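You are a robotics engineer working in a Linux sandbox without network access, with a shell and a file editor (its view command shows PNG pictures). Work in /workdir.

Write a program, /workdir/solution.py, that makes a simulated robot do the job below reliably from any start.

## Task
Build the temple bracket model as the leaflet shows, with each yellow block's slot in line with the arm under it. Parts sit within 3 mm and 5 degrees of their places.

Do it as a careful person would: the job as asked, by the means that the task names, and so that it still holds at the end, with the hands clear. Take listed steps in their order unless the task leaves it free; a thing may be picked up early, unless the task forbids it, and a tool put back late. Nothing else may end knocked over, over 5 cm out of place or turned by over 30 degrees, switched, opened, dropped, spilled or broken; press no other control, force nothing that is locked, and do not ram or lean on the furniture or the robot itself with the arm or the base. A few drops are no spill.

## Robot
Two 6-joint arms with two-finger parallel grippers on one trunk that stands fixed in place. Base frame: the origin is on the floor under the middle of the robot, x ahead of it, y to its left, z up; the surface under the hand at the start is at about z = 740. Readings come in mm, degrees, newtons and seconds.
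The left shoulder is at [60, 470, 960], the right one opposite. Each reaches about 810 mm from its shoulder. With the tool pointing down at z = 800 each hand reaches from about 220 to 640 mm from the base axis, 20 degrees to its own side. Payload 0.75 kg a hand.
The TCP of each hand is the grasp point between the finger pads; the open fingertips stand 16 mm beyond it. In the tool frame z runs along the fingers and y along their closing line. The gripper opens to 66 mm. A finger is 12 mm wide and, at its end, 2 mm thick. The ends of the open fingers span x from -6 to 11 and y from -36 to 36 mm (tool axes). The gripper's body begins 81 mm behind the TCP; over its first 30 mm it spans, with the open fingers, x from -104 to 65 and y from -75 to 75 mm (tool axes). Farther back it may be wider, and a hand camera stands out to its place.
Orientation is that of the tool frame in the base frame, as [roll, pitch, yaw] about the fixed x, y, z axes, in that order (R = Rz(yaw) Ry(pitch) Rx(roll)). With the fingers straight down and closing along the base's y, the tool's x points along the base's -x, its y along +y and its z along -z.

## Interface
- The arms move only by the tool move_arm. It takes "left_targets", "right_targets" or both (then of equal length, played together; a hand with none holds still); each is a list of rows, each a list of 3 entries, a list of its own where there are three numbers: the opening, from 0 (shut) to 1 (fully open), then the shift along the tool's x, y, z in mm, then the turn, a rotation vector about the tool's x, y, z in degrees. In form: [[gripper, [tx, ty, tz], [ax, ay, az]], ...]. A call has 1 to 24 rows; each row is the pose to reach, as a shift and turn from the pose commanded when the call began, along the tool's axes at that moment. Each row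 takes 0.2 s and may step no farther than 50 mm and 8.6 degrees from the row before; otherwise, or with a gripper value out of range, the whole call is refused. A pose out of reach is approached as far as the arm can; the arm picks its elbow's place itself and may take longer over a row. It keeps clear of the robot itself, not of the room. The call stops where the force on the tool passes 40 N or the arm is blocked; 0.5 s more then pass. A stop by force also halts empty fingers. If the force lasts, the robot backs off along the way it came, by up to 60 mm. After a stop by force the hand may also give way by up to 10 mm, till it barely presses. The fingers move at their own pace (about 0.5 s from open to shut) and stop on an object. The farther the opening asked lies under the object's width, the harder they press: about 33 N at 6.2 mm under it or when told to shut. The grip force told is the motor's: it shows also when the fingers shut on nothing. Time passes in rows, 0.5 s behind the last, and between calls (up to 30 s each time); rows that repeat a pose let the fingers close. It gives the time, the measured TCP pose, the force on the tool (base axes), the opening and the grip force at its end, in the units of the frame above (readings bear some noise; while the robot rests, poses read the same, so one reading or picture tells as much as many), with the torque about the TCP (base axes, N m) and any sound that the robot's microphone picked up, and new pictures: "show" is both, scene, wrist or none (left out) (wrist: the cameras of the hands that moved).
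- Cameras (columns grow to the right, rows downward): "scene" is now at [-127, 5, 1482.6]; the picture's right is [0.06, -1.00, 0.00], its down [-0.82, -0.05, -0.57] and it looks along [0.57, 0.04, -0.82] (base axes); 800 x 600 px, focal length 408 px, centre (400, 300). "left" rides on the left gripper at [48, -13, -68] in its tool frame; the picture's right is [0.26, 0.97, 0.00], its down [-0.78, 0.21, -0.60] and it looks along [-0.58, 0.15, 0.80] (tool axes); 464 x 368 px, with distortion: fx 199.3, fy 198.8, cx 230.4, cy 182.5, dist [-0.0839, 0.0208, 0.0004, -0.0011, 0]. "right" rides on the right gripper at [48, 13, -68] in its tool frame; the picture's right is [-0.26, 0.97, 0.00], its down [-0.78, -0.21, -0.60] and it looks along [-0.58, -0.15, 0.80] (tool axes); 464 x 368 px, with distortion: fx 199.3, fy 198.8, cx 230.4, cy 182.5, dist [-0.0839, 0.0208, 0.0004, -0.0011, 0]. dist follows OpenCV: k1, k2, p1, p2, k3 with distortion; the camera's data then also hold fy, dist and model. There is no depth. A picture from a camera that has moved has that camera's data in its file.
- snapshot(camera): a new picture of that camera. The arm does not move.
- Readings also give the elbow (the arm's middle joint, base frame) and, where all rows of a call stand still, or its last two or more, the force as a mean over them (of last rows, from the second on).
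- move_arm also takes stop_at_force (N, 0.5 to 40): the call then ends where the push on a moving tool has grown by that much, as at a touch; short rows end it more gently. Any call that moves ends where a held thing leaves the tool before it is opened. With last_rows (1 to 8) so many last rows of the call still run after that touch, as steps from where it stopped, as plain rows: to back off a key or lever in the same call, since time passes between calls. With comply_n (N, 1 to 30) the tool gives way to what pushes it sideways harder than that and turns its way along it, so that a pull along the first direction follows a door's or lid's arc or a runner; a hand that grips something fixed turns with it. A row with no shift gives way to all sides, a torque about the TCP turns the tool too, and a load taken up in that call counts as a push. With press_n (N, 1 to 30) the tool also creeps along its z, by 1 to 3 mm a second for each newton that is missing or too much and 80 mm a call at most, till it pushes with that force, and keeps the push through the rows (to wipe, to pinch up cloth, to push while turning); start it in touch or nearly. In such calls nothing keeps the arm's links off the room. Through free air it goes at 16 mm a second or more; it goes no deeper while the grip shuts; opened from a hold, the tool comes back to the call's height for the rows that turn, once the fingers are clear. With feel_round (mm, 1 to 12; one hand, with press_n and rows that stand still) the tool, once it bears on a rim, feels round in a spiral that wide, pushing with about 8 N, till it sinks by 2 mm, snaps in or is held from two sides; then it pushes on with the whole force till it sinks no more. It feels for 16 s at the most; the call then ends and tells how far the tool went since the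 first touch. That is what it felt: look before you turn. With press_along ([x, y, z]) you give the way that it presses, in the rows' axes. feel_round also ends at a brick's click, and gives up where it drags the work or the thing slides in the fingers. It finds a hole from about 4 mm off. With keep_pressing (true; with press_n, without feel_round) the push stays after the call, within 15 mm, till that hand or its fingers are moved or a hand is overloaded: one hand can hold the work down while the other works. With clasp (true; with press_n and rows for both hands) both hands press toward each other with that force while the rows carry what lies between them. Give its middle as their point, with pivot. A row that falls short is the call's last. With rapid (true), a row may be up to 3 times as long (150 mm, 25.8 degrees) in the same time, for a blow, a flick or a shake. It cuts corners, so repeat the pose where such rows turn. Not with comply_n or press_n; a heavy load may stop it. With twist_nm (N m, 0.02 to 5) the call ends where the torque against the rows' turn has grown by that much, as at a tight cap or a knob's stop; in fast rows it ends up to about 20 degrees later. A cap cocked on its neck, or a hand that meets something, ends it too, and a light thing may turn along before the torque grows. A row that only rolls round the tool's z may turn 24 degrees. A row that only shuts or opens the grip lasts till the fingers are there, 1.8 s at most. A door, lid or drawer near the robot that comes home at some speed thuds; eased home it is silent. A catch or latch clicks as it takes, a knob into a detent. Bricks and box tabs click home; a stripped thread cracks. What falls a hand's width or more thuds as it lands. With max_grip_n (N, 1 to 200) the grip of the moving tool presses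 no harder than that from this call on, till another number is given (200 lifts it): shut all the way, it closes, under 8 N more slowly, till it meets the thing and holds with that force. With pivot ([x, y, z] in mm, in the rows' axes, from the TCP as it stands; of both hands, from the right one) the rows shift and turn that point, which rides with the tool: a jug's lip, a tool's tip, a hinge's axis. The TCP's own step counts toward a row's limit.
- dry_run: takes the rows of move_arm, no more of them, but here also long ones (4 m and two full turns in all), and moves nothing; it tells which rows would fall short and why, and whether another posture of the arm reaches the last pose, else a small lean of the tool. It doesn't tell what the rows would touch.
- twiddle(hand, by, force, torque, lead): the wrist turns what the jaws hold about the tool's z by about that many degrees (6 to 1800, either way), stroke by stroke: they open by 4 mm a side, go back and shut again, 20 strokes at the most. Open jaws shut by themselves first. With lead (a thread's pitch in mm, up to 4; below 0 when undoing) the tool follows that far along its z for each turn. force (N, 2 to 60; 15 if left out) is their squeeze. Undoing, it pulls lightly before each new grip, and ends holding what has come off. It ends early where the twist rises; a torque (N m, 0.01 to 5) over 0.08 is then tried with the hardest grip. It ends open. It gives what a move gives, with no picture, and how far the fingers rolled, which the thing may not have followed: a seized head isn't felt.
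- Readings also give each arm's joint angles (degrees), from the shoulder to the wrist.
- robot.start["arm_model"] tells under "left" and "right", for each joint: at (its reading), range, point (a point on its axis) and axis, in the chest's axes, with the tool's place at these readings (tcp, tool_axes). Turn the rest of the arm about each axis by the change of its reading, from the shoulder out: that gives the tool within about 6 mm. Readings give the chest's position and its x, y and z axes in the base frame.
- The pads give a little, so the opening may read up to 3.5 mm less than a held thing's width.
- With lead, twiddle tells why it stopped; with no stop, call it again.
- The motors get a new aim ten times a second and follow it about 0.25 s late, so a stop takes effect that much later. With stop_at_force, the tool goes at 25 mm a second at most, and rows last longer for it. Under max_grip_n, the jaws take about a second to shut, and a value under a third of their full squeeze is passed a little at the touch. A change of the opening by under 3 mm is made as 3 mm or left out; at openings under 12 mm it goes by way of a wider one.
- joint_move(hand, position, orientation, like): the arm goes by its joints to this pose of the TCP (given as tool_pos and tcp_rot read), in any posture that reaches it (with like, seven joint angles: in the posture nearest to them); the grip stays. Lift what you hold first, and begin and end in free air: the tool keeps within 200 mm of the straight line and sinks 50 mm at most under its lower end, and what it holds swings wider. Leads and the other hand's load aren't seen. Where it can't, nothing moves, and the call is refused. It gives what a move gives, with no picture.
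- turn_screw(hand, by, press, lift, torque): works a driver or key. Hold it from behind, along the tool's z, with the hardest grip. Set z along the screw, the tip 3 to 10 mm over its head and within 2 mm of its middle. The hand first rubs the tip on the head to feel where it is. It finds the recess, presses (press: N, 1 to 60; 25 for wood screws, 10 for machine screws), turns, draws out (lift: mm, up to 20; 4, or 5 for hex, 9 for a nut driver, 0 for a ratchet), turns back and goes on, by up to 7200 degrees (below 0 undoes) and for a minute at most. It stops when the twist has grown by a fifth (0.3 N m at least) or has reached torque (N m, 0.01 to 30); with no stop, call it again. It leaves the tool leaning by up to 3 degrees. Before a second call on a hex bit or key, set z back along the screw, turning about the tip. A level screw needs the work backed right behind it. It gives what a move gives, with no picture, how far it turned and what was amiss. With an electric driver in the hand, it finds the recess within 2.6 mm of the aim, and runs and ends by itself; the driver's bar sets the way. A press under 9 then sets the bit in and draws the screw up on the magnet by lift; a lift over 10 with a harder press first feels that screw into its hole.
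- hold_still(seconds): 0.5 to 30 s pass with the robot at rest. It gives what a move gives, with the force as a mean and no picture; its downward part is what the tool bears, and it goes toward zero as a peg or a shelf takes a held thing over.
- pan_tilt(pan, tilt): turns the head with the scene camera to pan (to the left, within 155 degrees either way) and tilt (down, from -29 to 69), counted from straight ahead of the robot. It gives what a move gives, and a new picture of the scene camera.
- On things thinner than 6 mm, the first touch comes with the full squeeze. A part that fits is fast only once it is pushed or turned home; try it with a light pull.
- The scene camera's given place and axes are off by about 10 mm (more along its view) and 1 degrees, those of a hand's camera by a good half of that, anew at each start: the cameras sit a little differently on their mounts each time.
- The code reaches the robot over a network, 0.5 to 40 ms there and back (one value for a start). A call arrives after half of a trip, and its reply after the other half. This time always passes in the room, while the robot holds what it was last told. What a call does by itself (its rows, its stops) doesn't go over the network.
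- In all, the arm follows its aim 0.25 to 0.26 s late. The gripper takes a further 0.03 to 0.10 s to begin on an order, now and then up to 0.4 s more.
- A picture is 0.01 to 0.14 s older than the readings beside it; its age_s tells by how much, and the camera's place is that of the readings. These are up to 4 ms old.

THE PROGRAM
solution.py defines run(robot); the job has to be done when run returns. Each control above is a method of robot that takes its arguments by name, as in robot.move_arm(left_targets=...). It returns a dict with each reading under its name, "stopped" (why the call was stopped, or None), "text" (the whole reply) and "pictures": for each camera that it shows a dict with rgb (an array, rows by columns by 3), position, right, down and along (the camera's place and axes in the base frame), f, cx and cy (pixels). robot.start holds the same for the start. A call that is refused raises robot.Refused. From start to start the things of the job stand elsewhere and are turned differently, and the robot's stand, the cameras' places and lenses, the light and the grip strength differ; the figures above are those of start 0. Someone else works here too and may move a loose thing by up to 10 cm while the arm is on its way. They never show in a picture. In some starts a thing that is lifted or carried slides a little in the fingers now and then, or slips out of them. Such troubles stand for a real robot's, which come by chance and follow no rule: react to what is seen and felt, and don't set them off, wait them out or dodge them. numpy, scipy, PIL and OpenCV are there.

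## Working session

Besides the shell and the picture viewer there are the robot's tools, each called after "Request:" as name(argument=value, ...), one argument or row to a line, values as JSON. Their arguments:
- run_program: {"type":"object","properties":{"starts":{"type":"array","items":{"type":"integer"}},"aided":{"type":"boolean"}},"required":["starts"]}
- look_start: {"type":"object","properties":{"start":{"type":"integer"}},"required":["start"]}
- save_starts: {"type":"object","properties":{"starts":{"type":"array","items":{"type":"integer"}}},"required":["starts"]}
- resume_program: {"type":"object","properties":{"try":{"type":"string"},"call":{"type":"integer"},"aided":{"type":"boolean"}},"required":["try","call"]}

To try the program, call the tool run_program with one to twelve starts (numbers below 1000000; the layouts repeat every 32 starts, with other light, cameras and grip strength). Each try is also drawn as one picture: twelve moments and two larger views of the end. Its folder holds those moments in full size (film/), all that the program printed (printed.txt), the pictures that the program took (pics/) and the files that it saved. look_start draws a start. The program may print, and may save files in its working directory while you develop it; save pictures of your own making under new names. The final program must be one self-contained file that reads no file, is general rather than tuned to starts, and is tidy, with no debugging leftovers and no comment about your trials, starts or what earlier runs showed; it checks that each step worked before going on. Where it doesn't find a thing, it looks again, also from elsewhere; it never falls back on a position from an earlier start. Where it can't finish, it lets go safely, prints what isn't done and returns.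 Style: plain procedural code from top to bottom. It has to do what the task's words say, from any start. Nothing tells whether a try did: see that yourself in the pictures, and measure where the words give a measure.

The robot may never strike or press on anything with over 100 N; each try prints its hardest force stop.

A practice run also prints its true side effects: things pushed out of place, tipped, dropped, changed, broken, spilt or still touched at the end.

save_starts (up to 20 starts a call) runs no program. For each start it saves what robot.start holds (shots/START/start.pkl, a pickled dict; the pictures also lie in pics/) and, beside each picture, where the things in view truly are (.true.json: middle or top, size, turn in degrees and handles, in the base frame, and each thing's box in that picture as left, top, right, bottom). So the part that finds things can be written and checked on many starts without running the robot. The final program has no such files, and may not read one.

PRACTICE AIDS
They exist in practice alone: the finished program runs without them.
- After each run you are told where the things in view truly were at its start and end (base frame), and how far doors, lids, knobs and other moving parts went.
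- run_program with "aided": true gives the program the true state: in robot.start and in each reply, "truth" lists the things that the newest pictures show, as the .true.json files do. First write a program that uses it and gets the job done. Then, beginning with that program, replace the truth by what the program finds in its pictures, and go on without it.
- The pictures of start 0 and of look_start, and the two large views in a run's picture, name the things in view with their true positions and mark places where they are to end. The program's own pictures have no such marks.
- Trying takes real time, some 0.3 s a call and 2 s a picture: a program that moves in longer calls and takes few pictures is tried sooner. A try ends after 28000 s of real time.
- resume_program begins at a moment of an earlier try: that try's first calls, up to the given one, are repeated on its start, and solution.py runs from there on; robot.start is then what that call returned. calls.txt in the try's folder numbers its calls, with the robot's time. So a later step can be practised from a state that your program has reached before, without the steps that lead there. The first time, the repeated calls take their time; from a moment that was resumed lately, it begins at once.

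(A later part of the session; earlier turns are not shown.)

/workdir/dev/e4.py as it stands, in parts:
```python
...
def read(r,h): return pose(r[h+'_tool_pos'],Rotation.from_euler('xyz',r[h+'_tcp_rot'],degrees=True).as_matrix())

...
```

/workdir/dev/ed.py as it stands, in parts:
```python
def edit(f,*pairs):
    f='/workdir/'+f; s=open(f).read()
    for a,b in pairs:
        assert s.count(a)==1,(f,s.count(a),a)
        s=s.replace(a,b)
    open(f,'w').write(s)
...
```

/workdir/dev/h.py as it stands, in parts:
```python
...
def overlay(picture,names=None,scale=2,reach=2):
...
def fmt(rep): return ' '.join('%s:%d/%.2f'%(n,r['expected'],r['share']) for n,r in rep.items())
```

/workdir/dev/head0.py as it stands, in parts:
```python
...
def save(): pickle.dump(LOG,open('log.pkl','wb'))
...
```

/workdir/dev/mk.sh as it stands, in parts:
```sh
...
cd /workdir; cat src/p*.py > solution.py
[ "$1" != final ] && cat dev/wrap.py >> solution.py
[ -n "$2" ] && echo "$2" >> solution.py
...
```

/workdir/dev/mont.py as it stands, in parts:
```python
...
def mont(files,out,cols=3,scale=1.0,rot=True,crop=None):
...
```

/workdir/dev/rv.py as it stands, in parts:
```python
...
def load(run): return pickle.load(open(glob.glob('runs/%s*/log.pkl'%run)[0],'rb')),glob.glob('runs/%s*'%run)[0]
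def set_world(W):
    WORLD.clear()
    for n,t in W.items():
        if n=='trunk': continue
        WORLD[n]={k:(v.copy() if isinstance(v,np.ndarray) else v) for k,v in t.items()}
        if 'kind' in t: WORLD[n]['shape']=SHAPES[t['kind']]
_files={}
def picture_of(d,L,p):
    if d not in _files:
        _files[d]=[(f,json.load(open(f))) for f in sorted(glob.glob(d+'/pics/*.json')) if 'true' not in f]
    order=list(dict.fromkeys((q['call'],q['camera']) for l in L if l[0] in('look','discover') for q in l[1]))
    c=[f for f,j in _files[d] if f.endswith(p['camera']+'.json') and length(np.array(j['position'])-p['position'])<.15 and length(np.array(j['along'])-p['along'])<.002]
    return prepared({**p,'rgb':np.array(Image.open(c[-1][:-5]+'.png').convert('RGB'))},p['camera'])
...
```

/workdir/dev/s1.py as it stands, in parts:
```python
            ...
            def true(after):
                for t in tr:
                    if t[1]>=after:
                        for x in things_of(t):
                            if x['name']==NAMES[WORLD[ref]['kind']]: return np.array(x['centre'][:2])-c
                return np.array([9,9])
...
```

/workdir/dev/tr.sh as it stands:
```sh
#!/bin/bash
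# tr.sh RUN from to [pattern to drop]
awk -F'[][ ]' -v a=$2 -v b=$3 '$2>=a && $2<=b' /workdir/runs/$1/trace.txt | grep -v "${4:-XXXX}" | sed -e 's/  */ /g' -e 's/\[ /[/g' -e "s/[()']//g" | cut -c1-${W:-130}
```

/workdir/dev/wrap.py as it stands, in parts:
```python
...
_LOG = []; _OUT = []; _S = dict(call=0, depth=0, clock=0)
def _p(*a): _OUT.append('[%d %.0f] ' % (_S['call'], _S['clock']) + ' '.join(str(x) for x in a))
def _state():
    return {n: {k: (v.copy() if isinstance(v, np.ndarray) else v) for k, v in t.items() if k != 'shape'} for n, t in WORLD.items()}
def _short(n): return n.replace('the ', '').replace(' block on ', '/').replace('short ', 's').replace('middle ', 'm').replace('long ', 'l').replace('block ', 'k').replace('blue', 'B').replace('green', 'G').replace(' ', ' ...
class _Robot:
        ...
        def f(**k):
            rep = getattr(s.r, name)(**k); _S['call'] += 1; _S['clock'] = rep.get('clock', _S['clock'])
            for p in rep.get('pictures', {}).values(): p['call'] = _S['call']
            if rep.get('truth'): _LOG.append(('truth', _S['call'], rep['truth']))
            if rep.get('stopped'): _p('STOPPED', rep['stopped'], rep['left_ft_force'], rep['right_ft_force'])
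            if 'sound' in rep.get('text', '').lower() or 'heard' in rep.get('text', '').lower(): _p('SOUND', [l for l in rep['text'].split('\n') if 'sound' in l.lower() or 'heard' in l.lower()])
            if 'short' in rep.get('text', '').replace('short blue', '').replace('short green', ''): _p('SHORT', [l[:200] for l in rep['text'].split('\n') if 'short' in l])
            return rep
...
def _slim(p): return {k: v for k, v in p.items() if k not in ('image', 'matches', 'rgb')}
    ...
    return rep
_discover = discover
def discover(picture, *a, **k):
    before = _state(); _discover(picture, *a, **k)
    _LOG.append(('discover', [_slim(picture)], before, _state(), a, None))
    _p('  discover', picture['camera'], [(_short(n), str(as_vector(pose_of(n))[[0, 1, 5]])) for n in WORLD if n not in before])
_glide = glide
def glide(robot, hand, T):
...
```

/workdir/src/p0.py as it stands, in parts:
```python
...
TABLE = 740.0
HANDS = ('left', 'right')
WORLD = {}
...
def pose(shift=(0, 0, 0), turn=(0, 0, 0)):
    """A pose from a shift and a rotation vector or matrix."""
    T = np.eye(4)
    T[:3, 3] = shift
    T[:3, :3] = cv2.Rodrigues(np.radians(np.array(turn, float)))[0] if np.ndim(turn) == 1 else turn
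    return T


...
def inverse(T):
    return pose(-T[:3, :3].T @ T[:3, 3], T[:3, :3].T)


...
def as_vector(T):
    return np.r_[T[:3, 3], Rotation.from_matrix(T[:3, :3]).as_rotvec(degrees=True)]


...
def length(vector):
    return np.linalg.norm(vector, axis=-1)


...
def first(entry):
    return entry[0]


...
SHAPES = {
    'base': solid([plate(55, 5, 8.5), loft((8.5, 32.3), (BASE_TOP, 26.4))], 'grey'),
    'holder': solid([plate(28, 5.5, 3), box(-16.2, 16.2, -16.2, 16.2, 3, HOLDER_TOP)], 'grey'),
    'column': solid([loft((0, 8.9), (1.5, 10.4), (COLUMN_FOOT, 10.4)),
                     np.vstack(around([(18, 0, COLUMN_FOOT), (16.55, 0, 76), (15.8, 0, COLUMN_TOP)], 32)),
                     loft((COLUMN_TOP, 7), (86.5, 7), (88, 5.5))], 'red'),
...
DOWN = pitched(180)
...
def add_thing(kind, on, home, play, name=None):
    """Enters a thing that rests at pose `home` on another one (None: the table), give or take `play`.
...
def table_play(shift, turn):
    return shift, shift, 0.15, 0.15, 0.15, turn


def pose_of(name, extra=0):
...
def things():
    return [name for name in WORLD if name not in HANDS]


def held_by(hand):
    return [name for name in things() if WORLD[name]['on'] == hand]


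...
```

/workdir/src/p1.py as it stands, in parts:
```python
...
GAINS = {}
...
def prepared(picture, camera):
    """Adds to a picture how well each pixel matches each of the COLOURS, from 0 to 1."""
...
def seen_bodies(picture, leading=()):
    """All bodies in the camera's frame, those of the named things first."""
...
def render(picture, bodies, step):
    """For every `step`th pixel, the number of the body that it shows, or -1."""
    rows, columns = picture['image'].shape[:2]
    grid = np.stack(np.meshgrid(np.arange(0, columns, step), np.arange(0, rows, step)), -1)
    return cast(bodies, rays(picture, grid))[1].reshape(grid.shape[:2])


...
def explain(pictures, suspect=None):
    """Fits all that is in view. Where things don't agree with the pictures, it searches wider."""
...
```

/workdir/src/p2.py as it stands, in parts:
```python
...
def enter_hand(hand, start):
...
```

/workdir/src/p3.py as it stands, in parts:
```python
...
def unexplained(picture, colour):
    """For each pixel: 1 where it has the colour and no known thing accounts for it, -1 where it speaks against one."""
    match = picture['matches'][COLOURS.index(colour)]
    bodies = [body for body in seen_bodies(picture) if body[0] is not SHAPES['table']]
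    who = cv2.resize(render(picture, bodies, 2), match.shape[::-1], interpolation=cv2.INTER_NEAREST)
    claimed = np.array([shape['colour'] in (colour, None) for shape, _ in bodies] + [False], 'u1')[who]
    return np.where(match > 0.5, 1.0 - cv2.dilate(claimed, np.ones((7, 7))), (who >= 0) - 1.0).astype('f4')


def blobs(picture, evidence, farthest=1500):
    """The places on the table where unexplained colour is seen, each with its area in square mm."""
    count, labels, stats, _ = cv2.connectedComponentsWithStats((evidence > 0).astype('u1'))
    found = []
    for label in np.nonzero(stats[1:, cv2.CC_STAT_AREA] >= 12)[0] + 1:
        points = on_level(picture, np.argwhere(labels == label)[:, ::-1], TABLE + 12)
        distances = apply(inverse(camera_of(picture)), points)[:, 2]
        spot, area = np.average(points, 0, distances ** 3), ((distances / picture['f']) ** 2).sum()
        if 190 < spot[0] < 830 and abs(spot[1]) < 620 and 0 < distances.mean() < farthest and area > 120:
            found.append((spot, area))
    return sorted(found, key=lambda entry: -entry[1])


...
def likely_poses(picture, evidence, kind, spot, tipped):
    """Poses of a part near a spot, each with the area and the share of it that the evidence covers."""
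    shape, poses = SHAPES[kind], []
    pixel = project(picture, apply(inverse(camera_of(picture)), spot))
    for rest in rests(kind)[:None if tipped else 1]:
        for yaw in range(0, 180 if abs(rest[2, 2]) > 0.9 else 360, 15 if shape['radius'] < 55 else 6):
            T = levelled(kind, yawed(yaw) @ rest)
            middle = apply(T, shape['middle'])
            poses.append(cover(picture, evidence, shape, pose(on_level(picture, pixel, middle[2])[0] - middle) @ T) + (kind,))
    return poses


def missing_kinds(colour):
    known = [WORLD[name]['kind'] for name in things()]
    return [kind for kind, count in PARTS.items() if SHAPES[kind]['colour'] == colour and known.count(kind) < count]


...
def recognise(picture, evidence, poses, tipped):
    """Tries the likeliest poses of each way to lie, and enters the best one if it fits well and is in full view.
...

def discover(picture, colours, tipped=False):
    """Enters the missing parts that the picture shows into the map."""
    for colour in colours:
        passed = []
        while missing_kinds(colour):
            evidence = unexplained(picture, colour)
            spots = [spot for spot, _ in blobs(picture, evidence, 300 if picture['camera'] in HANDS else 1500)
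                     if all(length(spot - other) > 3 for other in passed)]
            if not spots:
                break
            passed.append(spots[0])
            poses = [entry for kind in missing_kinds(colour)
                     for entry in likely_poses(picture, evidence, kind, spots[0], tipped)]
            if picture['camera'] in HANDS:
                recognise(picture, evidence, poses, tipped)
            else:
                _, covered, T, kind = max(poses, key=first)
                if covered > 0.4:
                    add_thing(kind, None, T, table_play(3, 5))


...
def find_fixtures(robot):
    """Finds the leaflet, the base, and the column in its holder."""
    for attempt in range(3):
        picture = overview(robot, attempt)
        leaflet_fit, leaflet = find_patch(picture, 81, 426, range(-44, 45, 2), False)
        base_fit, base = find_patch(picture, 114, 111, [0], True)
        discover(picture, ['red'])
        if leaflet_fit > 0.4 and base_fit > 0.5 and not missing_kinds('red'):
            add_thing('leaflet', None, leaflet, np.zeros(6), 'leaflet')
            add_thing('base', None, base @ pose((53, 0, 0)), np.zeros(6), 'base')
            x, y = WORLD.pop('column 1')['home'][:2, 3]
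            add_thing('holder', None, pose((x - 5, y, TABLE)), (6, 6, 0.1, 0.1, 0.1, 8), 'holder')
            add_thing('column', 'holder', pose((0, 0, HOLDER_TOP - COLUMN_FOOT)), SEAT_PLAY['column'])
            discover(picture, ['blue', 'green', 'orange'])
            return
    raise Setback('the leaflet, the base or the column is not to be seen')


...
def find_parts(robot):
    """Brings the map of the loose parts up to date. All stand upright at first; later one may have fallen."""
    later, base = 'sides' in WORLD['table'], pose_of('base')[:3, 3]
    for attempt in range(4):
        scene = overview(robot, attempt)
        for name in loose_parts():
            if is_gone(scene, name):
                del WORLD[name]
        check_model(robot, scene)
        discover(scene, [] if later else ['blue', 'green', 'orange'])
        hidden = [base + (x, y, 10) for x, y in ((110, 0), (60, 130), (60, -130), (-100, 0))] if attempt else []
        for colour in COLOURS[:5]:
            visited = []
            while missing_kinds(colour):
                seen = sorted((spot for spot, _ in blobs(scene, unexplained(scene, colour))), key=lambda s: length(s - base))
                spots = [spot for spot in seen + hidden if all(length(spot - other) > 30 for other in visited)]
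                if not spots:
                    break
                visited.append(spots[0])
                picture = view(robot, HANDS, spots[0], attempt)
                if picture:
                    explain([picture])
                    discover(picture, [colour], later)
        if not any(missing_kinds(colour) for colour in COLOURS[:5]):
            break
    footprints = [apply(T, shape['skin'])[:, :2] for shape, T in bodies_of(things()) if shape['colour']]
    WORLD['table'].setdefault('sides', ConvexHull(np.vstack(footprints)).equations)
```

View /workdir/runs/029_start73/pics/009_scene.png

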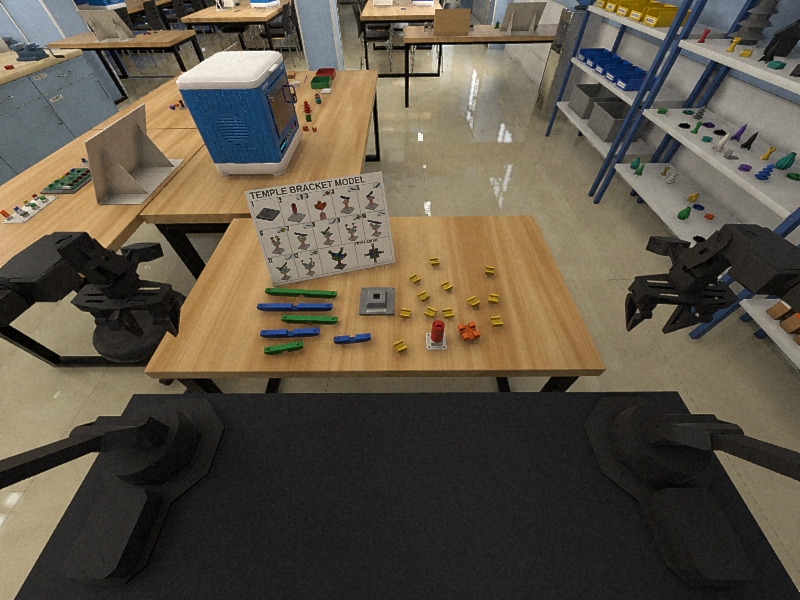

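```bash
cd /workdir && cat > dev/d1.py <<'E'
from rv import *
L,d=load(sys.argv[1])
l=[l for l in L if l[0]=='discover'][1]
P=picture_of(d,L,l[1][0]); set_world(l[2])
print({n:as_vector(pose_of(n))[[0,1,5]] for n in things()})
ims=[P['rgb']]
for c in ('green','blue'):
    e=unexplained(P,c); ims.append(((e[...,None]+1)*127*np.ones(3)).astype('u1')); print(c,[(s[:2],int(a)) for s,a in blobs(P,e)])
Image.fromarray(np.hstack([i[240:380,230:420] for i in ims])).resize((1710,420),Image.NEAREST).save('pics/a.png')
E
python3 dev/d1.py 029_start73; python3 - <<'E'
import json
j=json.load(open('/workdir/shots/73/pics/000_scene.true.json'))
for v in j.values():
    if isinstance(v,list):
        for t in v: print(t['name'],t['centre'],t['yaw'])
E
grep -n "lG\|discover" runs/029_start73/trace.txt | sed -e 's/  */ /g' | cut -c1-200 | sed -n 8,24p
```

```text
{'table': array([0., 0., 0.]), 'leaflet': array([622.69, 217.73,  16.  ]), 'base': array([504.5,  74. ,   0. ]), 'holder': array([ 353.66, -100.93,    0.  ]), 'column 1': array([ 353.66, -100.93,    0.  ])}
green [(array([530.37, 294.12]), 3442), (array([386.25, 118.57]), 2460), (array([330.15, 320.98]), 2183)]
blue [(array([475.12, 320.95]), 4652), (array([379.37, 314.47]), 3310), (array([606.77,  80.42]), 1880)]
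red column [370.0, -95.0, 789.0] -90.0
capital block [392.0, -188.0, 754.0] -76.0
short blue arm [374.0, 143.0, 753.0] -83.0
short green arm [345.0, 330.0, 753.0] -79.0
bearing block [348.0, 8.0, 749.0] -62.0
bearing block [467.0, -85.0, 749.0] -119.0
bearing block [463.0, -137.0, 749.0] -80.0
bearing block [432.0, -276.0, 749.0] -84.0
middle blue arm [396.0, 324.0, 753.0] -88.0
middle green arm [443.0, 277.0, 753.0] -93.0
bearing block [609.0, -41.0, 749.0] -55.0
bearing block [532.0, -67.0, 749.0] -59.0
bearing block [508.0, -220.0, 749.0] -59.0
bearing block [520.0, -284.0, 749.0] -104.0
long blue arm [492.0, 331.0, 753.0] -91.0
long green arm [550.0, 325.0, 753.0] -94.0
38:[40 83] discover right [('k12', '[ 675.5 -122.4 101.9]')]
42:[45 94] discover left []
45:[47 97] discover left []
48:[49 99] discover left []
51:[52 106] discover scene []
54:[55 112] discover left []
57:[57 114] discover left [('lG1', '[329.1 321.9 101.5]')]
110:[99 171] look ('r', '[ 1.5 -4.1 -0.6 -0.2 0. -0.2]') 0.3s base:89/0.18 lG1:39/0.66 capital1:183/0.99
115:[105 178] look ('r', '[ 0.1 -0.5 0.1 -0.2 0.1 -0.1]') 0.4s base:87/0.19 lG1:40/0.62 capital1:159/0.99
172:[152 235] look ('l', '[ 1.9 -0.1 -0.1 0.1 0.1 0. ]') 0.3s sG1:98/0.71 sB1:70/0.87 lG1:39/0.00
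176:[156 238] look ('l', '[ 0.4 -0. 0.2 0. -0.1 -0.1]') 0.6s sG1:85/0.53 sB1:78/0.91 lG1:64/0.00
179:[159 240] look ('l', '[ 0.5 0.2 -0. -0. -0. -0. ]') 0.5s base:9/0.74 sG1:60/0.35 k4:10/0.71 lG1:74/0.00
182:[163 244] look ('l', '[-0.4 -0.2 0.1 0.1 -0. 0.1]') 0.5s sG1:89/0.66 lG1:47/0.00 sB1:73/1.00
243:[222 315] look ('l', '[-0. -0.1 0.2 -0. 0.1 -0. ]') ('r', '[-0.2 -0.5 -0. -0.2 0. -0.1]') 0.5s lG1:41/0.47 sG1:130/0.68
246:[225 316] look ('l', '[-0.4 -0.1 -0.2 -0. -0. 0.1]') ('r', '[-0.2 -0.1 0. -0. 0. -0. ]') 0.5s lG1:44/0.50 sG1:144/0.63
253:[232 320] look ('l', '[ 0.3 0. 0.3 -0. 0. 0. ]') ('r', '[ 0.1 -0.4 0.2 -0. -0. -0. ]') 0.5s lG1:44/0.51 sG1:134/0.67
256:[235 322] look ('l', '[-0.2 0.1 -0.1 0. -0. -0.1]') ('r', '[-0.1 0. 0. -0.1 0. 0. ]') 0.5s lG1:44/0.50 sG1:136/0.68
```

View /workdir/pics/a.png

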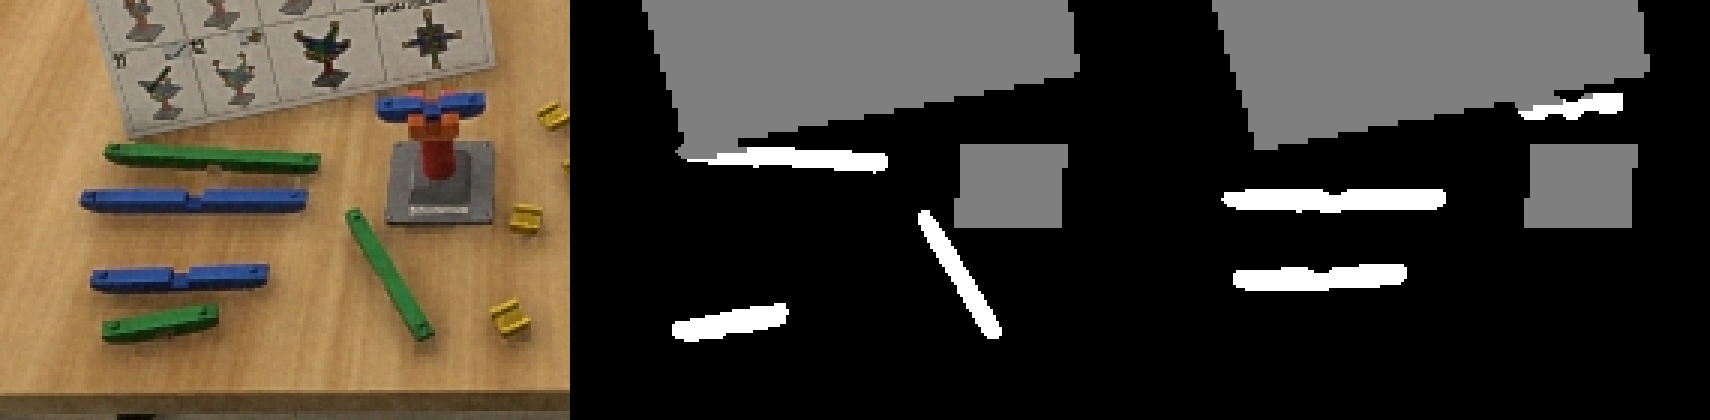

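```bash
cd /workdir && cp -r src src_c8 && python3 - <<'E'
s=open('dev/rv.py').read()
s=s.replace("""    c=[f for f,j in _files[d] if f.endswith(p['camera']+'.json') and""","""    if p['camera']=='scene':
        calls=[c for c,cam in order if cam=='scene']; f=[f for f,j in _files[d] if f.endswith('scene.json')][1+calls.index(p['call'])]
        return prepared({**p,'rgb':np.array(Image.open(f[:-5]+'.png').convert('RGB'))},'scene')
    c=[f for f,j in _files[d] if f.endswith(p['camera']+'.json') and""")
open('dev/rv.py','w').write(s)
E
cat > dev/d2.py <<'E'
"""scene discovery on the first overview of each earlier try, against the truth"""
from rv import *
import os
NAMES={'short blue arm':'short blue','middle blue arm':'middle blue','long blue arm':'long blue','short green arm':'short green','middle green arm':'middle green','long green arm':'long green','capital block':'capital'}
class Fake:
    def __init__(s,P): s.P=P
    def pan_tilt(s,**k): return dict(pictures=dict(scene=s.P))
take_readings=lambda r:None
park=lambda *a:None
seen=set(); bad=0; n=0; COV=[]
_add=add_thing
for d in sorted(glob.glob('runs/0*_start*'))[::-1]:
    st=int(d.split('start')[1].split('_')[0])
    if st in seen or not os.path.exists(d+'/log.pkl'): continue
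    try:
        L=pickle.load(open(d+'/log.pkl','rb')); l=[l for l in L if l[0]=='discover'][0]
        assert l[1][0]['camera']=='scene' and 'base' not in l[2] and l[2]['left']['joints'][0]<5
        P=picture_of(d,L,l[1][0])
    except Exception as e: continue
    seen.add(st)
    WORLD.clear(); GAINS.clear()
    S=pickle.load(open('shots/%d/start.pkl'%(st if os.path.exists('shots/%d'%st) else st%32),'rb'))
    for h in HANDS: enter_hand(h,S); WORLD[h]['joints']=l[2][h]['joints']
    add_thing('table',None,pose((0,0,TABLE)),np.zeros(6),'table')
    P={k:v for k,v in P.items() if k not in('image','matches','camera')}
    t=time.time()
    try: find_fixtures(Fake(P))
    except Setback as e: print(st,e); continue
    T=[v for v in json.load(open('shots/%d/pics/000_scene.true.json'%(st%32))).values() if isinstance(v,list)][0]
    out=[]
    for x in T:
        k=NAMES.get(x['name'])
        if k:
            n+=1
            if k+' 1' not in WORLD: out.append(k+' MISSING'); continue
            e=length(pose_of(k+' 1')[:2,3]-x['centre'][:2])
            if e>32: out.append('%s off %.0f'%(k,e))
    bad+=len(out)
    if out: print(st,out,'%.1fs'%(time.time()-t))
print(len(seen),'pictures',n,'parts',bad,'bad',sorted(seen))
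if COV: print(np.percentile(COV,[0,1,5,50]))
E
python3 dev/d2.py
```

```text
Traceback (most recent call last):
  File "/workdir/dev/d2.py", line 27, in <module>
    try: find_fixtures(Fake(P))
         ~~~~~~~~~~~~~^^^^^^^^^
  File "/workdir/src/p3.py", line 191, in find_fixtures
    picture = overview(robot, attempt)
  File "/workdir/src/p3.py", line 177, in overview
    take_readings(reply)
    ~~~~~~~~~~~~~^^^^^^^
  File "/workdir/src/p2.py", line 33, in take_readings
    joints = backward(hand, read_tool(reply, hand))
                            ~~~~~~~~~^^^^^^^^^^^^^
  File "/workdir/src/p2.py", line 16, in read_tool
    return pose(reply[hand + '_tool_pos'],
                ~~~~~^^^^^^^^^^^^^^^^^^^^
KeyError: 'left_tool_pos'
```

```bash
cd /workdir && sed -i 's/^take_readings=lambda r:None/import h as H; H.take_readings=lambda r:None/; s/^park=lambda \*a:None/H.park=lambda *a:None/' dev/d2.py && python3 dev/d2.py
```

```text
73 ['short blue MISSING', 'short green off 100', 'middle green off 87', 'long green MISSING'] 1.9s
50 ['long green MISSING'] 1.3s
35 ['short blue MISSING'] 1.3s
6 ['short blue off 33', 'short green off 40', 'middle blue off 38', 'middle green off 36', 'long blue off 45', 'long green off 38'] 1.2s
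19 ['long green MISSING'] 1.4s
28 pictures 196 parts 13 bad [0, 1, 2, 3, 4, 5, 6, 7, 8, 9, 13, 19, 32, 34, 35, 37, 38, 39, 41, 45, 50, 51, 64, 65, 66, 73, 77, 79]
```

```bash
cd /workdir && cat > e_tmp.py <<'E'
from dev.ed import *
edit('src/p3.py',
("""    bodies = [body for body in seen_bodies(picture) if body[0] is not SHAPES['table']]
    who = cv2.resize(render(picture, bodies, 2), match.shape[::-1], interpolation=cv2.INTER_NEAREST)
    claimed = np.array([shape['colour'] in (colour, None) for shape, _ in bodies] + [False], 'u1')[who]
    return np.where(match > 0.5, 1.0 - cv2.dilate(claimed, np.ones((7, 7))), (who >= 0) - 1.0).astype('f4')
""","""    bodies = [body for body in seen_bodies(picture) if body[0] is not SHAPES['table']]
    who = cv2.resize(render(picture, bodies, 2), match.shape[::-1], interpolation=cv2.INTER_NEAREST)
    same, others = (np.array([shape['colour'] == c for shape, _ in bodies] + [False], 'u1')[who] for c in (colour, None))
    claimed = cv2.dilate(same, np.ones((7, 7))) | cv2.erode(others, np.ones((9, 9)))
    return np.where(match > 0.5, 1.0 - claimed, (who >= 0) - 1.0).astype('f4')
"""),
("""def discover(picture, colours, tipped=False):
    \"\"\"Enters the missing parts that the picture shows into the map.\"\"\"
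    for colour in colours:
        passed = []
        while missing_kinds(colour):
            evidence = unexplained(picture, colour)
            spots = [spot for spot, _ in blobs(picture, evidence, 300 if picture['camera'] in HANDS else 1500)
                     if all(length(spot - other) > 3 for other in passed)]
            if not spots:
                break
            passed.append(spots[0])
            poses = [entry for kind in missing_kinds(colour)
                     for entry in likely_poses(picture, evidence, kind, spots[0], tipped)]
            if picture['camera'] in HANDS:
                recognise(picture, evidence, poses, tipped)
            else:
                _, covered, T, kind = max(poses, key=first)
                if covered > 0.4:
                    add_thing(kind, None, T, table_play(3, 5))
""","""def discover(picture, colour, tipped):
    \"\"\"Enters the missing parts that a hand's picture shows into the map.\"\"\"
    passed = []
    while missing_kinds(colour):
        evidence = unexplained(picture, colour)
        spots = [spot for spot in blobs(picture, evidence, 300) if all(length(spot - other) > 3 for other in passed)]
        if not spots:
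            break
        passed.append(spots[0])
        poses = [entry for kind in missing_kinds(colour) for entry in likely_poses(picture, evidence, kind, spots[0], tipped)]
        recognise(picture, evidence, poses, tipped)


def survey(scene, colours):
    \"\"\"Enters the large parts that the head's picture shows upright; the longest first, which fits in fewest places.\"\"\"
    for colour in colours:
        for kind in reversed(missing_kinds(colour)):
            evidence = unexplained(scene, colour)
            poses = [entry for spot in blobs(scene, evidence) for entry in likely_poses(scene, evidence, kind, spot, False)]
            if poses and max(poses, key=first)[1] > 0.5:
                add_thing(kind, None, max(poses, key=first)[2], table_play(3, 5))
"""),
("""each with its area in square mm.""","""the largest patch first."""),
("""            found.append((spot, area))
    return sorted(found, key=lambda entry: -entry[1])""","""            found.append((-area, spot))
    return [spot for _, spot in sorted(found, key=first)]"""),
("discover(picture, ['red'])","survey(picture, ['red'])"),
("discover(picture, ['blue', 'green', 'orange'])","survey(picture, ['blue', 'green', 'orange'])"),
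("discover(scene, [] if later else ['blue', 'green', 'orange'])","survey(scene, [] if later else ['blue', 'green', 'orange'])"),
("seen = sorted((spot for spot, _ in blobs(scene, unexplained(scene, colour))), key=lambda s: length(s - base))","seen = sorted(blobs(scene, unexplained(scene, colour)), key=lambda spot: length(spot - base))"),
("discover(picture, [colour], later)","discover(picture, colour, later)"),
)
edit('dev/wrap.py',
("""_discover = discover
def discover(picture, *a, **k):
    before = _state(); _discover(picture, *a, **k)
    _LOG.append(('discover', [_slim(picture)], before, _state(), a, None))
    _p('  discover', picture['camera'], [(_short(n), str(as_vector(pose_of(n))[[0, 1, 5]])) for n in WORLD if n not in before])
""","""def _finder(f):
    def g(picture, *a, **k):
        before = _state(); f(picture, *a, **k)
        _LOG.append(('discover', [_slim(picture)], before, _state(), a, None))
        _p('  discover', picture['camera'], [(_short(n), str(as_vector(pose_of(n))[[0, 1, 5]])) for n in WORLD if n not in before])
    return g
discover, survey = _finder(discover), _finder(survey)
"""))
edit('dev/d2.py',("""_add=add_thing
""","""_lp=H.likely_poses; LAST={}
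def lp(p,e,kind,*a):
    r=_lp(p,e,kind,*a); b=max(r,key=first)
    if b[0]>LAST.get(kind,(-1e9,))[0]: LAST[kind]=b
    return r
H.likely_poses=lp
"""),("""    t=time.time()
""","""    t=time.time(); LAST.clear()
"""),("""            n+=1
""","""            n+=1; COV.append(LAST.get(k,(0,0))[1])
            if COV[-1]<.6: print('  ',st,k,'covered %.2f'%COV[-1])
"""))
E
python3 e_tmp.py && python3 dev/d2.py
```

```text
   79 short blue covered 0.53
   77 middle green covered 0.55
   77 long blue covered 0.59
   77 long green covered 0.57
   73 short blue covered 0.39
   73 short green covered 0.51
   73 middle blue covered 0.52
   73 middle green covered 0.56
   73 long blue covered 0.57
   73 long green covered 0.51
73 ['short blue MISSING'] 1.5s
   66 short blue covered 0.53
   66 short green covered 0.53
   66 middle blue covered 0.54
   66 middle green covered 0.58
   66 long blue covered 0.55
   66 long green covered 0.58
   65 short blue covered 0.59
   65 short green covered 0.56
   65 long green covered 0.55
   64 short blue covered 0.50
   64 short green covered 0.57
   64 middle green covered 0.55
   64 long blue covered 0.53
   64 long green covered 0.54
64 ['short blue MISSING'] 1.4s
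   50 short blue covered 0.58
   37 short blue covered 0.57
   37 long green covered 0.58
   3 short blue covered 0.56
   3 short green covered 0.59
   3 middle green covered 0.57
   3 long blue covered 0.55
   3 long green covered 0.51
   2 short blue covered 0.59
   2 short green covered 0.58
   2 middle blue covered 0.51
   1 short blue covered 0.52
   1 middle blue covered 0.55
   1 middle green covered 0.51
   1 long blue covered 0.50
   1 long green covered 0.47
1 ['short green off 176', 'long green MISSING'] 1.5s
   51 short blue covered 0.54
   51 long green covered 0.60
   45 short blue covered 0.58
   45 long blue covered 0.60
   41 short blue covered 0.49
   41 short green covered 0.60
   41 long blue covered 0.58
41 ['short blue MISSING'] 1.4s
   39 short blue covered 0.55
   39 middle green covered 0.55
   39 long blue covered 0.59
   39 long green covered 0.52
   38 short blue covered 0.57
   35 short blue covered 0.59
   35 short green covered 0.58
   35 middle blue covered 0.55
   35 middle green covered 0.50
   35 long blue covered 0.48
   35 long green covered 0.45
35 ['short blue off 126', 'short green off 109', 'middle green MISSING', 'long blue MISSING', 'long green MISSING'] 1.7s
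   34 short blue covered 0.48
   34 short green covered 0.58
   34 middle green covered 0.54
   34 long blue covered 0.53
   34 long green covered 0.56
34 ['short blue MISSING'] 1.5s
   32 short blue covered 0.51
   32 short green covered 0.55
   32 middle blue covered 0.59
   32 middle green covered 0.48
   32 long blue covered 0.47
   32 long green covered 0.54
32 ['middle green MISSING', 'long blue MISSING'] 1.6s
   9 short blue covered 0.55
   9 short green covered 0.59
   9 middle green covered 0.58
   9 long green covered 0.58
   5 short blue covered 0.52
   5 short green covered 0.44
   5 middle blue covered 0.54
   5 long blue covered 0.54
   5 long green covered 0.53
5 ['short green MISSING'] 1.6s
   4 short blue covered 0.54
   4 short green covered 0.60
   8 short blue covered 0.51
   8 short green covered 0.55
   8 middle green covered 0.53
   8 long blue covered 0.52
   8 long green covered 0.50
8 ['long green MISSING'] 1.6s
   7 short blue covered 0.53
   7 short green covered 0.60
   7 middle green covered 0.56
   7 long blue covered 0.56
   7 long green covered 0.50
7 ['long green MISSING'] 1.7s
   6 short green covered 0.48
   6 long blue covered 0.49
   6 long green covered 0.46
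6 ['short blue off 183', 'short green MISSING', 'middle blue off 124', 'middle green off 160', 'long blue MISSING', 'long green MISSING'] 2.0s
   19 short blue covered 0.49
   19 short green covered 0.55
   19 middle blue covered 0.54
   19 long blue covered 0.58
   19 long green covered 0.53
19 ['short blue MISSING'] 1.6s
   13 short blue covered 0.59
   13 short green covered 0.60
   13 middle blue covered 0.58
   13 middle green covered 0.49
   13 long blue covered 0.49
   13 long green covered 0.48
13 ['middle green MISSING', 'long blue MISSING', 'long green MISSING'] 1.7s
28 pictures 196 parts 26 bad [0, 1, 2, 3, 4, 5, 6, 7, 8, 9, 13, 19, 32, 34, 35, 37, 38, 39, 41, 45, 50, 51, 64, 65, 66, 73, 77, 79]
[0.39 0.45 0.48 0.6 ]
```

```bash
cd /workdir && sed -i 's/max(poses, key=first)\[1\] > 0.5:/max(poses, key=first)[1] > 0.32:/' src/p3.py && sed -i 's/if COV\[-1\]<.6:/if COV[-1]<.44:/' dev/d2.py && python3 dev/d2.py; W=200 dev/tr.sh 029_start79 520 775 "nudge\|glide\|misfit" | cut -c1-200 | head -90
```

```text
   73 short blue covered 0.39
   35 short blue covered 0.32
35 ['short blue MISSING'] 1.8s
   5 short green covered 0.44
6 ['short blue off 33', 'short green off 40', 'middle blue off 38', 'middle green off 36', 'long blue off 45', 'long green off 38'] 1.5s
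28 pictures 196 parts 7 bad [0, 1, 2, 3, 4, 5, 6, 7, 8, 9, 13, 19, 32, 34, 35, 37, 38, 39, 41, 45, 50, 51, 64, 65, 66, 73, 77, 79]
[0.32 0.44 0.48 0.59]
[522 685] look l, [-0.4 -0.3 -1.8 0.4 0. -0.1] 0.2s k2:115/0.97
[522 685] watch 
[524 687] look l, [-0.3 -0. -0.1 0. -0.1 0. ] 0.3s k2:111/0.99
[526 688] look l, [-0.2 0. 0. -0. -0.2 0.1] 0.2s k2:102/0.98
[528 689] look l, [0.1 0. -0. -0. 0. 0. ] 0.2s k2:115/0.95
[530 690] look l, [-0.3 -0.3 -0.4 -0.1 -0.2 0.1] 0.3s k2:101/0.97
[530 690] release 
[533 694] DESYNC [0. -1. 2.3 0.4 -1.2 -0.7]
[533 694] seated 
[534 694] look l, [0.3 -0.2 -0.2 0. 0.1 -0.1] 0.3s far/mG:116/0.99
[534 694] make_room 
[534 694] build_step =========== the right block on the middle blue
[534 694] plan block 6 [458.4 -192.6 71.1] up [0. 0. 1.] right tcp [-0.9 0. 22. ] z [0.3 0. -0.9] [] 0.4s
[534 694] pick 
[534 694] travel left, [230. 470. 1010.], [-5.7 -26.7 120.7 0.5 85.4 -5.3]
[537 702] travel right, [458.1 -193.5 806.5], [28.2 40.6 91. 22.1 36.4 -61.7]
[540 707] look r, [3. -1.1 0.4 -0.1 0.1 0. ] 0.4s holder:70/0.39 k6:68/1.00 right/sB:15/0.72 far/mG:26/0.63
[542 708] look r, [0.1 0.2 0.4 0.1 0. -0. ] 0.4s k6:96/0.98 sG:14/0.75 right/sB:20/0.70
[544 710] look r, [-0.2 0.1 0. 0.1 -0. 0. ] 0.1s 
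[547 713] look r, [0.6 0. -0.2 0. -0.1 -0.1] 0.3s holder:64/0.73 far/mG:13/0.60 k2:110/0.98
[547 713] insert 
[547 713] travel right, [474. -28.5 945.8], [41.5 54.5 36.2 14.4 76.9 -51.5]
[550 718] look r, [0.2 -0.4 -2.6 0. 0.3 0. ] 0.3s right/sB:11/0.68 left/sB:10/0.56 mB:54/0.68 k2:83/0.84
[550 718] watch 
[553 720] look r, [0.4 -0. -0.3 -0.1 0.2 0.1] 0.3s lG1:8/0.68 left/sB:12/0.64 k2:105/0.87
[562 726] look r, [-0.2 -0.2 -0.5 -0.1 -0. 0. ] 0.3s lG1:8/0.70 left/sB:12/0.64 k2:104/0.85
[564 727] look r, [-0.2 0.3 0.2 0. 0.2 -0.1] 0.3s mB:53/0.54 k2:88/0.82
[564 727] release 
[567 733] seated 
[568 733] look r, [-0.5 -0. 0.4 0. 0. 0.1] 0.5s left/sB:14/0.70 mB:51/0.72 right/mB:78/0.30
[568 733] travel right, [449. -49.5 1031.6], [47.6 44.4 37.4 -3. 83.4 6. ]
[570 736] look r, [-0.3 0.9 -0.6 -0.5 -0.2 0.1] 0.4s base:19/0.64 right/mB:41/0.22
[570 736] travel right, [469.2 -60.9 1030.3], [41.4 50.5 26.8 8. 91.3 -39. ]
[572 739] look r, [0.6 -0.4 0.3 -0.1 -0.1 0.1] 0.4s left/sB:12/0.54 mB:38/0.65 right/mB:28/0.33
[572 739] SETBACK in seated the right block on the middle blue is not seen in its place
[572 739] SETBACK in build_step the right block on the middle blue is not seen in its place
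[572 739] free_hands 
[572 739] travel right, [230. -470. 1010.], [-3.5 -24.7 120.5 -1.3 84.8 -5.2]
[574 746] find_parts 
[575 747] check_model 
[575 747] discover scene []
[575 747] travel right, [610.8 -105.5 843.9], [22.6 67.3 41.2 46. 54.9 -81.4]
[578 754] look r, [1. 0.4 2.5 0.1 0.3 -0.1] 0.1s far/mG:13/0.75
[578 754] discover right []
[578 754] travel right, [230. -470. 1010.], [-3.8 -25.1 120.6 -0.9 84.9 -5.3]
[581 762] check_model 
[581 762] discover scene []
[581 762] travel left, [598. 133.3 842. ], [-20. 63.5 57. -74.3 50.8 108. ]
[584 770] look l, [-1.3 1.9 -2.2 -0.1 -0.5 0.5] 0.1s 
[584 770] discover left []
[584 770] travel left, [230. 470. 1010.], [-5.9 -26.5 120.8 0.7 85.2 -5.8]
[586 777] travel right, [565. -66.9 815. ], [25.3 65.1 60.3 79.1 46.4 -112.7]
[589 784] look r, [-0.2 -0.2 0.2 0.2 0.5 -0.2] 0.1s lG1:21/0.53
[589 784] discover right []
[589 784] travel right, [230. -470. 1010.], [-4. -25.2 120.7 -0.7 85. -5.4]
[591 792] travel left, [528.7 207.1 875.6], [-27. 46.7 62.8 -13. 61.4 58.9]
[594 797] look l, [0.2 -0.6 -0.5 0.1 0.1 -0.3] 0.1s mB:26/0.72
[594 797] discover left []
[594 797] travel left, [230. 470. 1010.], [-5.8 -26.7 120.9 0.7 85. -5.3]
[596 802] travel right, [484.7 -127.8 862.6], [37.7 37.7 86.2 2.1 26.9 -6. ]
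[599 808] look r, [1.3 0.2 -0.2 -0.2 0.3 0.1] 0.1s 
[599 808] discover right []
[599 808] travel right, [340.9 44. 875.6], [65.9 57.1 44.2 -15.4 73.5 68. ]
[602 815] look r, [0.8 2.2 -2.2 -0.3 0.4 0. ] 0.1s sG:12/0.59 near/sG:29/0.62
[602 815] discover right []
[602 815] travel right, [230. -470. 1010.], [-4.4 -25. 120.7 -1.2 84.7 -5.7]
[606 825] check_model 
[606 825] discover scene []
[606 825] travel right, [613. -100.7 843.9], [22.7 68.4 39.1 45.3 55.7 -80.1]
[609 832] look r, [3.1 -1.1 1.3 -0.1 0.3 0.1] 0.1s far/mG:8/0.54
[609 832] discover right []
[609 832] travel right, [565. -66.9 815. ], [25.3 65. 60.6 79.4 46.4 -112.8]
[611 835] look r, [-0.4 -0.1 -0.2 0.1 0.4 -0.1] 0.1s lG1:20/0.37
[611 835] discover right []
[611 835] travel right, [230. -470. 1010.], [-4. -25.2 120.7 -0.9 85. -5.3]
[613 842] travel left, [484.7 215.8 862.6], [-31.5 31.8 96. -10.7 22.1 18.3]
[616 847] look l, [1.4 -0.1 -0.5 -0.1 -0.1 -0. ] 0.1s 
[616 847] discover left []
[616 847] travel left, [230. 470. 1010.], [-5.7 -26.3 120.5 0.6 85.2 -5.2]
[618 852] travel right, [550.5 -176.5 841.9], [15.8 59.6 56.6 48.3 68.8 -106.6]
[621 858] look r, [1.4 -0.1 -0.4 -0.3 -0.1 0.1] 0.1s mB:23/0.75 far/mG:23/0.73
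[621 858] discover right []
[621 858] travel right, [324.7 2.2 862.6], [65.2 37.8 85.9 -25. 31.6 41.6]
[625 868] look r, [1.1 1.8 -1.8 -0.4 -0.2 0.1] 0.1s 
[625 868] discover right []
[625 868] travel right, [230. -470. 1010.], [-3.8 -24.7 120.4 -1.2 85.1 -5.3]
[628 875] check_model 
[628 875] discover scene []
[628 875] travel left, [599.2 138.3 842. ], [-19.7 63.7 57.1 -74. 51. 108. ]
[631 883] look l, [0.9 0.3 0.1 -0.1 -0.3 0.1] 0.1s 
```

```bash
cd /workdir && sed -i "s/15 if shape\['radius'\] < 55 else 6/15 if shape['radius'] < 52 else 6/" src/p3.py && python3 dev/d2.py | tail -4; W=150 dev/tr.sh 029_start79 547 568 | cut -c1-150; python3 dev/rv.py 029_start79 550 564 568 570
```

```text
   5 short green covered 0.44
6 ['short blue off 35', 'short green off 40', 'middle blue off 38', 'middle green off 36', 'long blue off 45', 'long green off 38'] 1.7s
28 pictures 196 parts 6 bad [0, 1, 2, 3, 4, 5, 6, 7, 8, 9, 13, 19, 32, 34, 35, 37, 38, 39, 41, 45, 50, 51, 64, 65, 66, 73, 77, 79]
[0.39 0.44 0.48 0.6 ]
[547 713] look r, [0.6 0. -0.2 0. -0.1 -0.1] 0.3s holder:64/0.73 far/mG:13/0.60 k2:110/0.98
[547 713] insert 
[547 713] travel right, [474. -28.5 945.8], [41.5 54.5 36.2 14.4 76.9 -51.5]
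[550 718] look r, [0.2 -0.4 -2.6 0. 0.3 0. ] 0.3s right/sB:11/0.68 left/sB:10/0.56 mB:54/0.68 k2:83/0.84
[550 718] watch 
[550 718] misfit [1.2 3.6 28.1 0.8 0.5 -0.8] side 3.6
[551 719] glide [3.4 -1.4 -18. ] err [1. -2.1 1.1 -0. 0. -0.1]
[552 720] nudge [-1. 2.2 -1.1] err [-0.5 -0.4 2. 0.3 0.4 -0. ] 
[553 720] look r, [0.4 -0. -0.3 -0.1 0.2 0.1] 0.3s lG1:8/0.68 left/sB:12/0.64 k2:105/0.87
[553 720] misfit [-1.4 0.8 12.5 0.4 0. 0.1] side 1.4
[554 721] nudge [0.8 1.3 -2.5] err [1.5 1.2 0.8 0.7 -0.1 -0.3] 
[555 722] nudge [-1.5 -1.2 -0.8] err [-0.7 -0.4 -1.6 0.2 0.5 0.1] 
[556 722] nudge [0.7 0.4 1.6] err [-0.7 -0.4 -1.6 0.2 0.5 0.1] 
[557 723] nudge [0.7 0.4 1.6] err [-0.7 -0.4 -1.6 0.2 0.5 0.1] 
[558 724] nudge [0.7 0.4 1.6] err [-0.7 -0.4 -1.6 0.2 0.5 0.1] 
[559 725] nudge [0.7 0.4 1.6] err [1. -0.2 -1.6 0.3 0.1 -0.1] 
[560 726] nudge [-1. 0.2 1.6] err [1.1 -0.1 -1.6 0.3 0.1 -0.1] 
[561 726] nudge [-1.1 0.1 1.6] err [0.5 0.4 -1.5 0.5 0.2 -0.1] 
[562 726] look r, [-0.2 -0.2 -0.5 -0.1 -0. 0. ] 0.3s lG1:8/0.70 left/sB:12/0.64 k2:104/0.85
[562 726] misfit [-0.2 -0.5 9.1 -0. -0.3 -0.2] side 0.5
[563 727] nudge [-0.5 0.2 -7.1] err [0.3 0.2 -1.4 0. 0.4 -0. ] contact
[564 727] look r, [-0.2 0.3 0.2 0. 0.2 -0.1] 0.3s mB:53/0.54 k2:88/0.82
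[564 727] misfit [2. -1.2 1.2 0.1 0.6 1.9] side 2.0
[564 727] misfit [0.7 -0.7 0.4 0.5 0.1 0.7] side 0.7
[564 727] release 
[567 733] glide [0. 0. 38.] err [-0.9 -1.8 0.7 0.1 -0.4 -0.1]
[567 733] seated 
[568 733] look r, [-0.5 -0. 0.4 0. 0. 0.1] 0.5s left/sB:14/0.70 mB:51/0.72 right/mB:78/0.30
[568 733] misfit [0.7 0.7 1.9 0.9 -1.6 -0.3] side 0.7
[568 733] travel right, [449. -49.5 1031.6], [47.6 44.4 37.4 -3. 83.4 6. ]
```

View /workdir/pics/a.png

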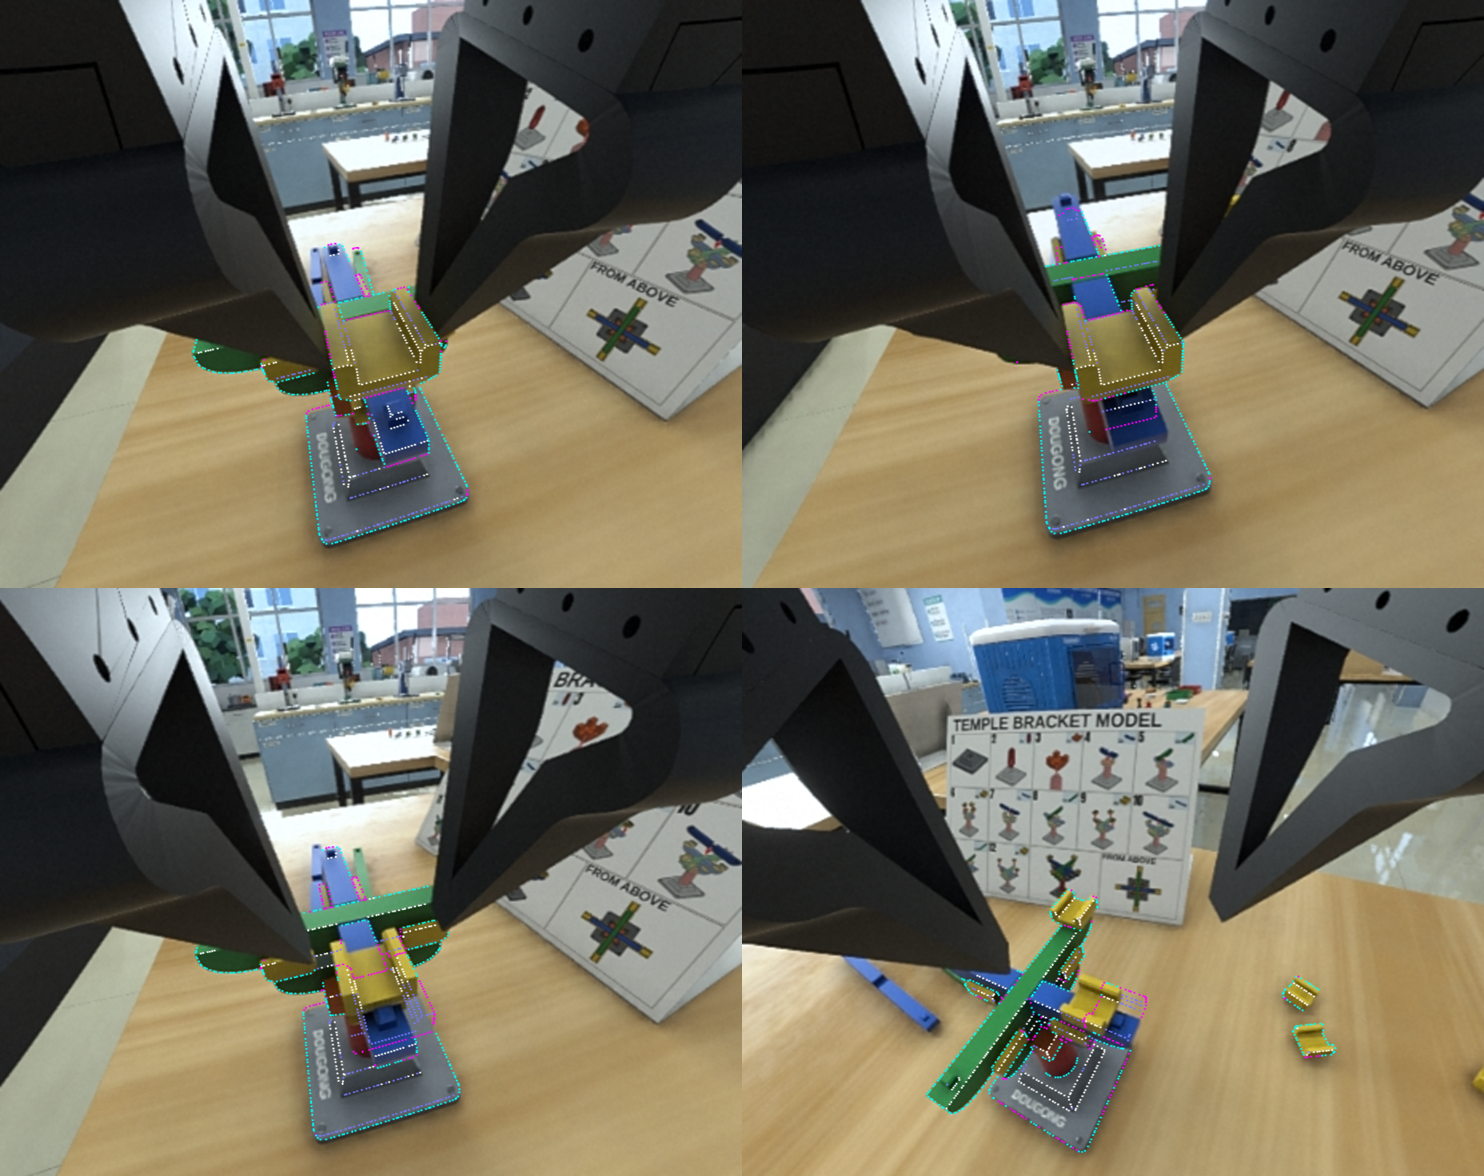

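```bash
cd /workdir && cat > dev/rc.py <<'E'
"""crops: rc.py RUN x0 y0 size call[r|n|b]..."""
from rv import *
L,d=load(sys.argv[1]); x,y,s=map(int,sys.argv[2:5]); ims=[]
for a in sys.argv[5:]:
    l=entry(L,int(a.rstrip('rdbn'))); P=[picture_of(d,L,p) for p in l[1]]
    if 'r' in a: set_world(l[2]); print(fmt(explain(P,l[4])))
    else: set_world(l[2 if 'b' in a else 3])
    for h in HANDS:
        for n in held_by(h): print(a,n,as_vector(inverse(DOWN)@WORLD[n]['home']) if 0 else (WORLD[n]['home'][:3,3],as_vector(inverse(pose_of(n))@pose_of(h)@DOWN)[3:]))
    k=5; p=P[0]
    im=overlay(p,scale=k) if 'n' not in a else cv2.resize(p['rgb'],None,fx=k,fy=k,interpolation=cv2.INTER_CUBIC)
    ims.append(im[y*k:(y+s)*k,x*k:(x+s)*k])
mont(ims,'pics/a.png',3 if len(ims)!=4 else 2,480/(s*k),False)
E
cat dev/mont.py; python3 dev/rc.py 029_start79 175 80 120 547 550 553 547n 550n 553n
```

```text
import sys
from PIL import Image, ImageDraw
def mont(files,out,cols=3,scale=1.0,rot=True,crop=None):
    ims=[]
    for f in files:
        im=Image.open(f).convert('RGB') if isinstance(f,str) else Image.fromarray(f)
        if crop: im=im.crop(crop)
        if rot: im=im.rotate(180)
        im=im.resize((int(im.width*scale),int(im.height*scale)),Image.BICUBIC)
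        if isinstance(f,str): ImageDraw.Draw(im).text((2,2),f.split('/')[-1],fill=(0,255,255))
        ims.append(im)
    w=max(i.width for i in ims);h=max(i.height for i in ims)
    W=Image.new('RGB',(w*cols,h*((len(ims)+cols-1)//cols)))
    for i,im in enumerate(ims): W.paste(im,((i%cols)*w,(i//cols)*h))
    W.save(out)
if __name__=='__main__':
    mont(sys.argv[5:],sys.argv[1],int(sys.argv[2]),float(sys.argv[3]),int(sys.argv[4]))
547 block 2 (array([ 7.07, -0.11, 21.81]), array([  0.31, -20.23,   0.13]))
550 block 2 (array([ 7.11, -0.  , 21.64]), array([  0.15, -20.04,   0.23]))
553 block 2 (array([ 7.1 ,  0.  , 21.63]), array([  0.2 , -20.08,   0.07]))
547n block 2 (array([ 7.07, -0.11, 21.81]), array([  0.31, -20.23,   0.13]))
550n block 2 (array([ 7.11, -0.  , 21.64]), array([  0.15, -20.04,   0.23]))
553n block 2 (array([ 7.1 ,  0.  , 21.63]), array([  0.2 , -20.08,   0.07]))
```

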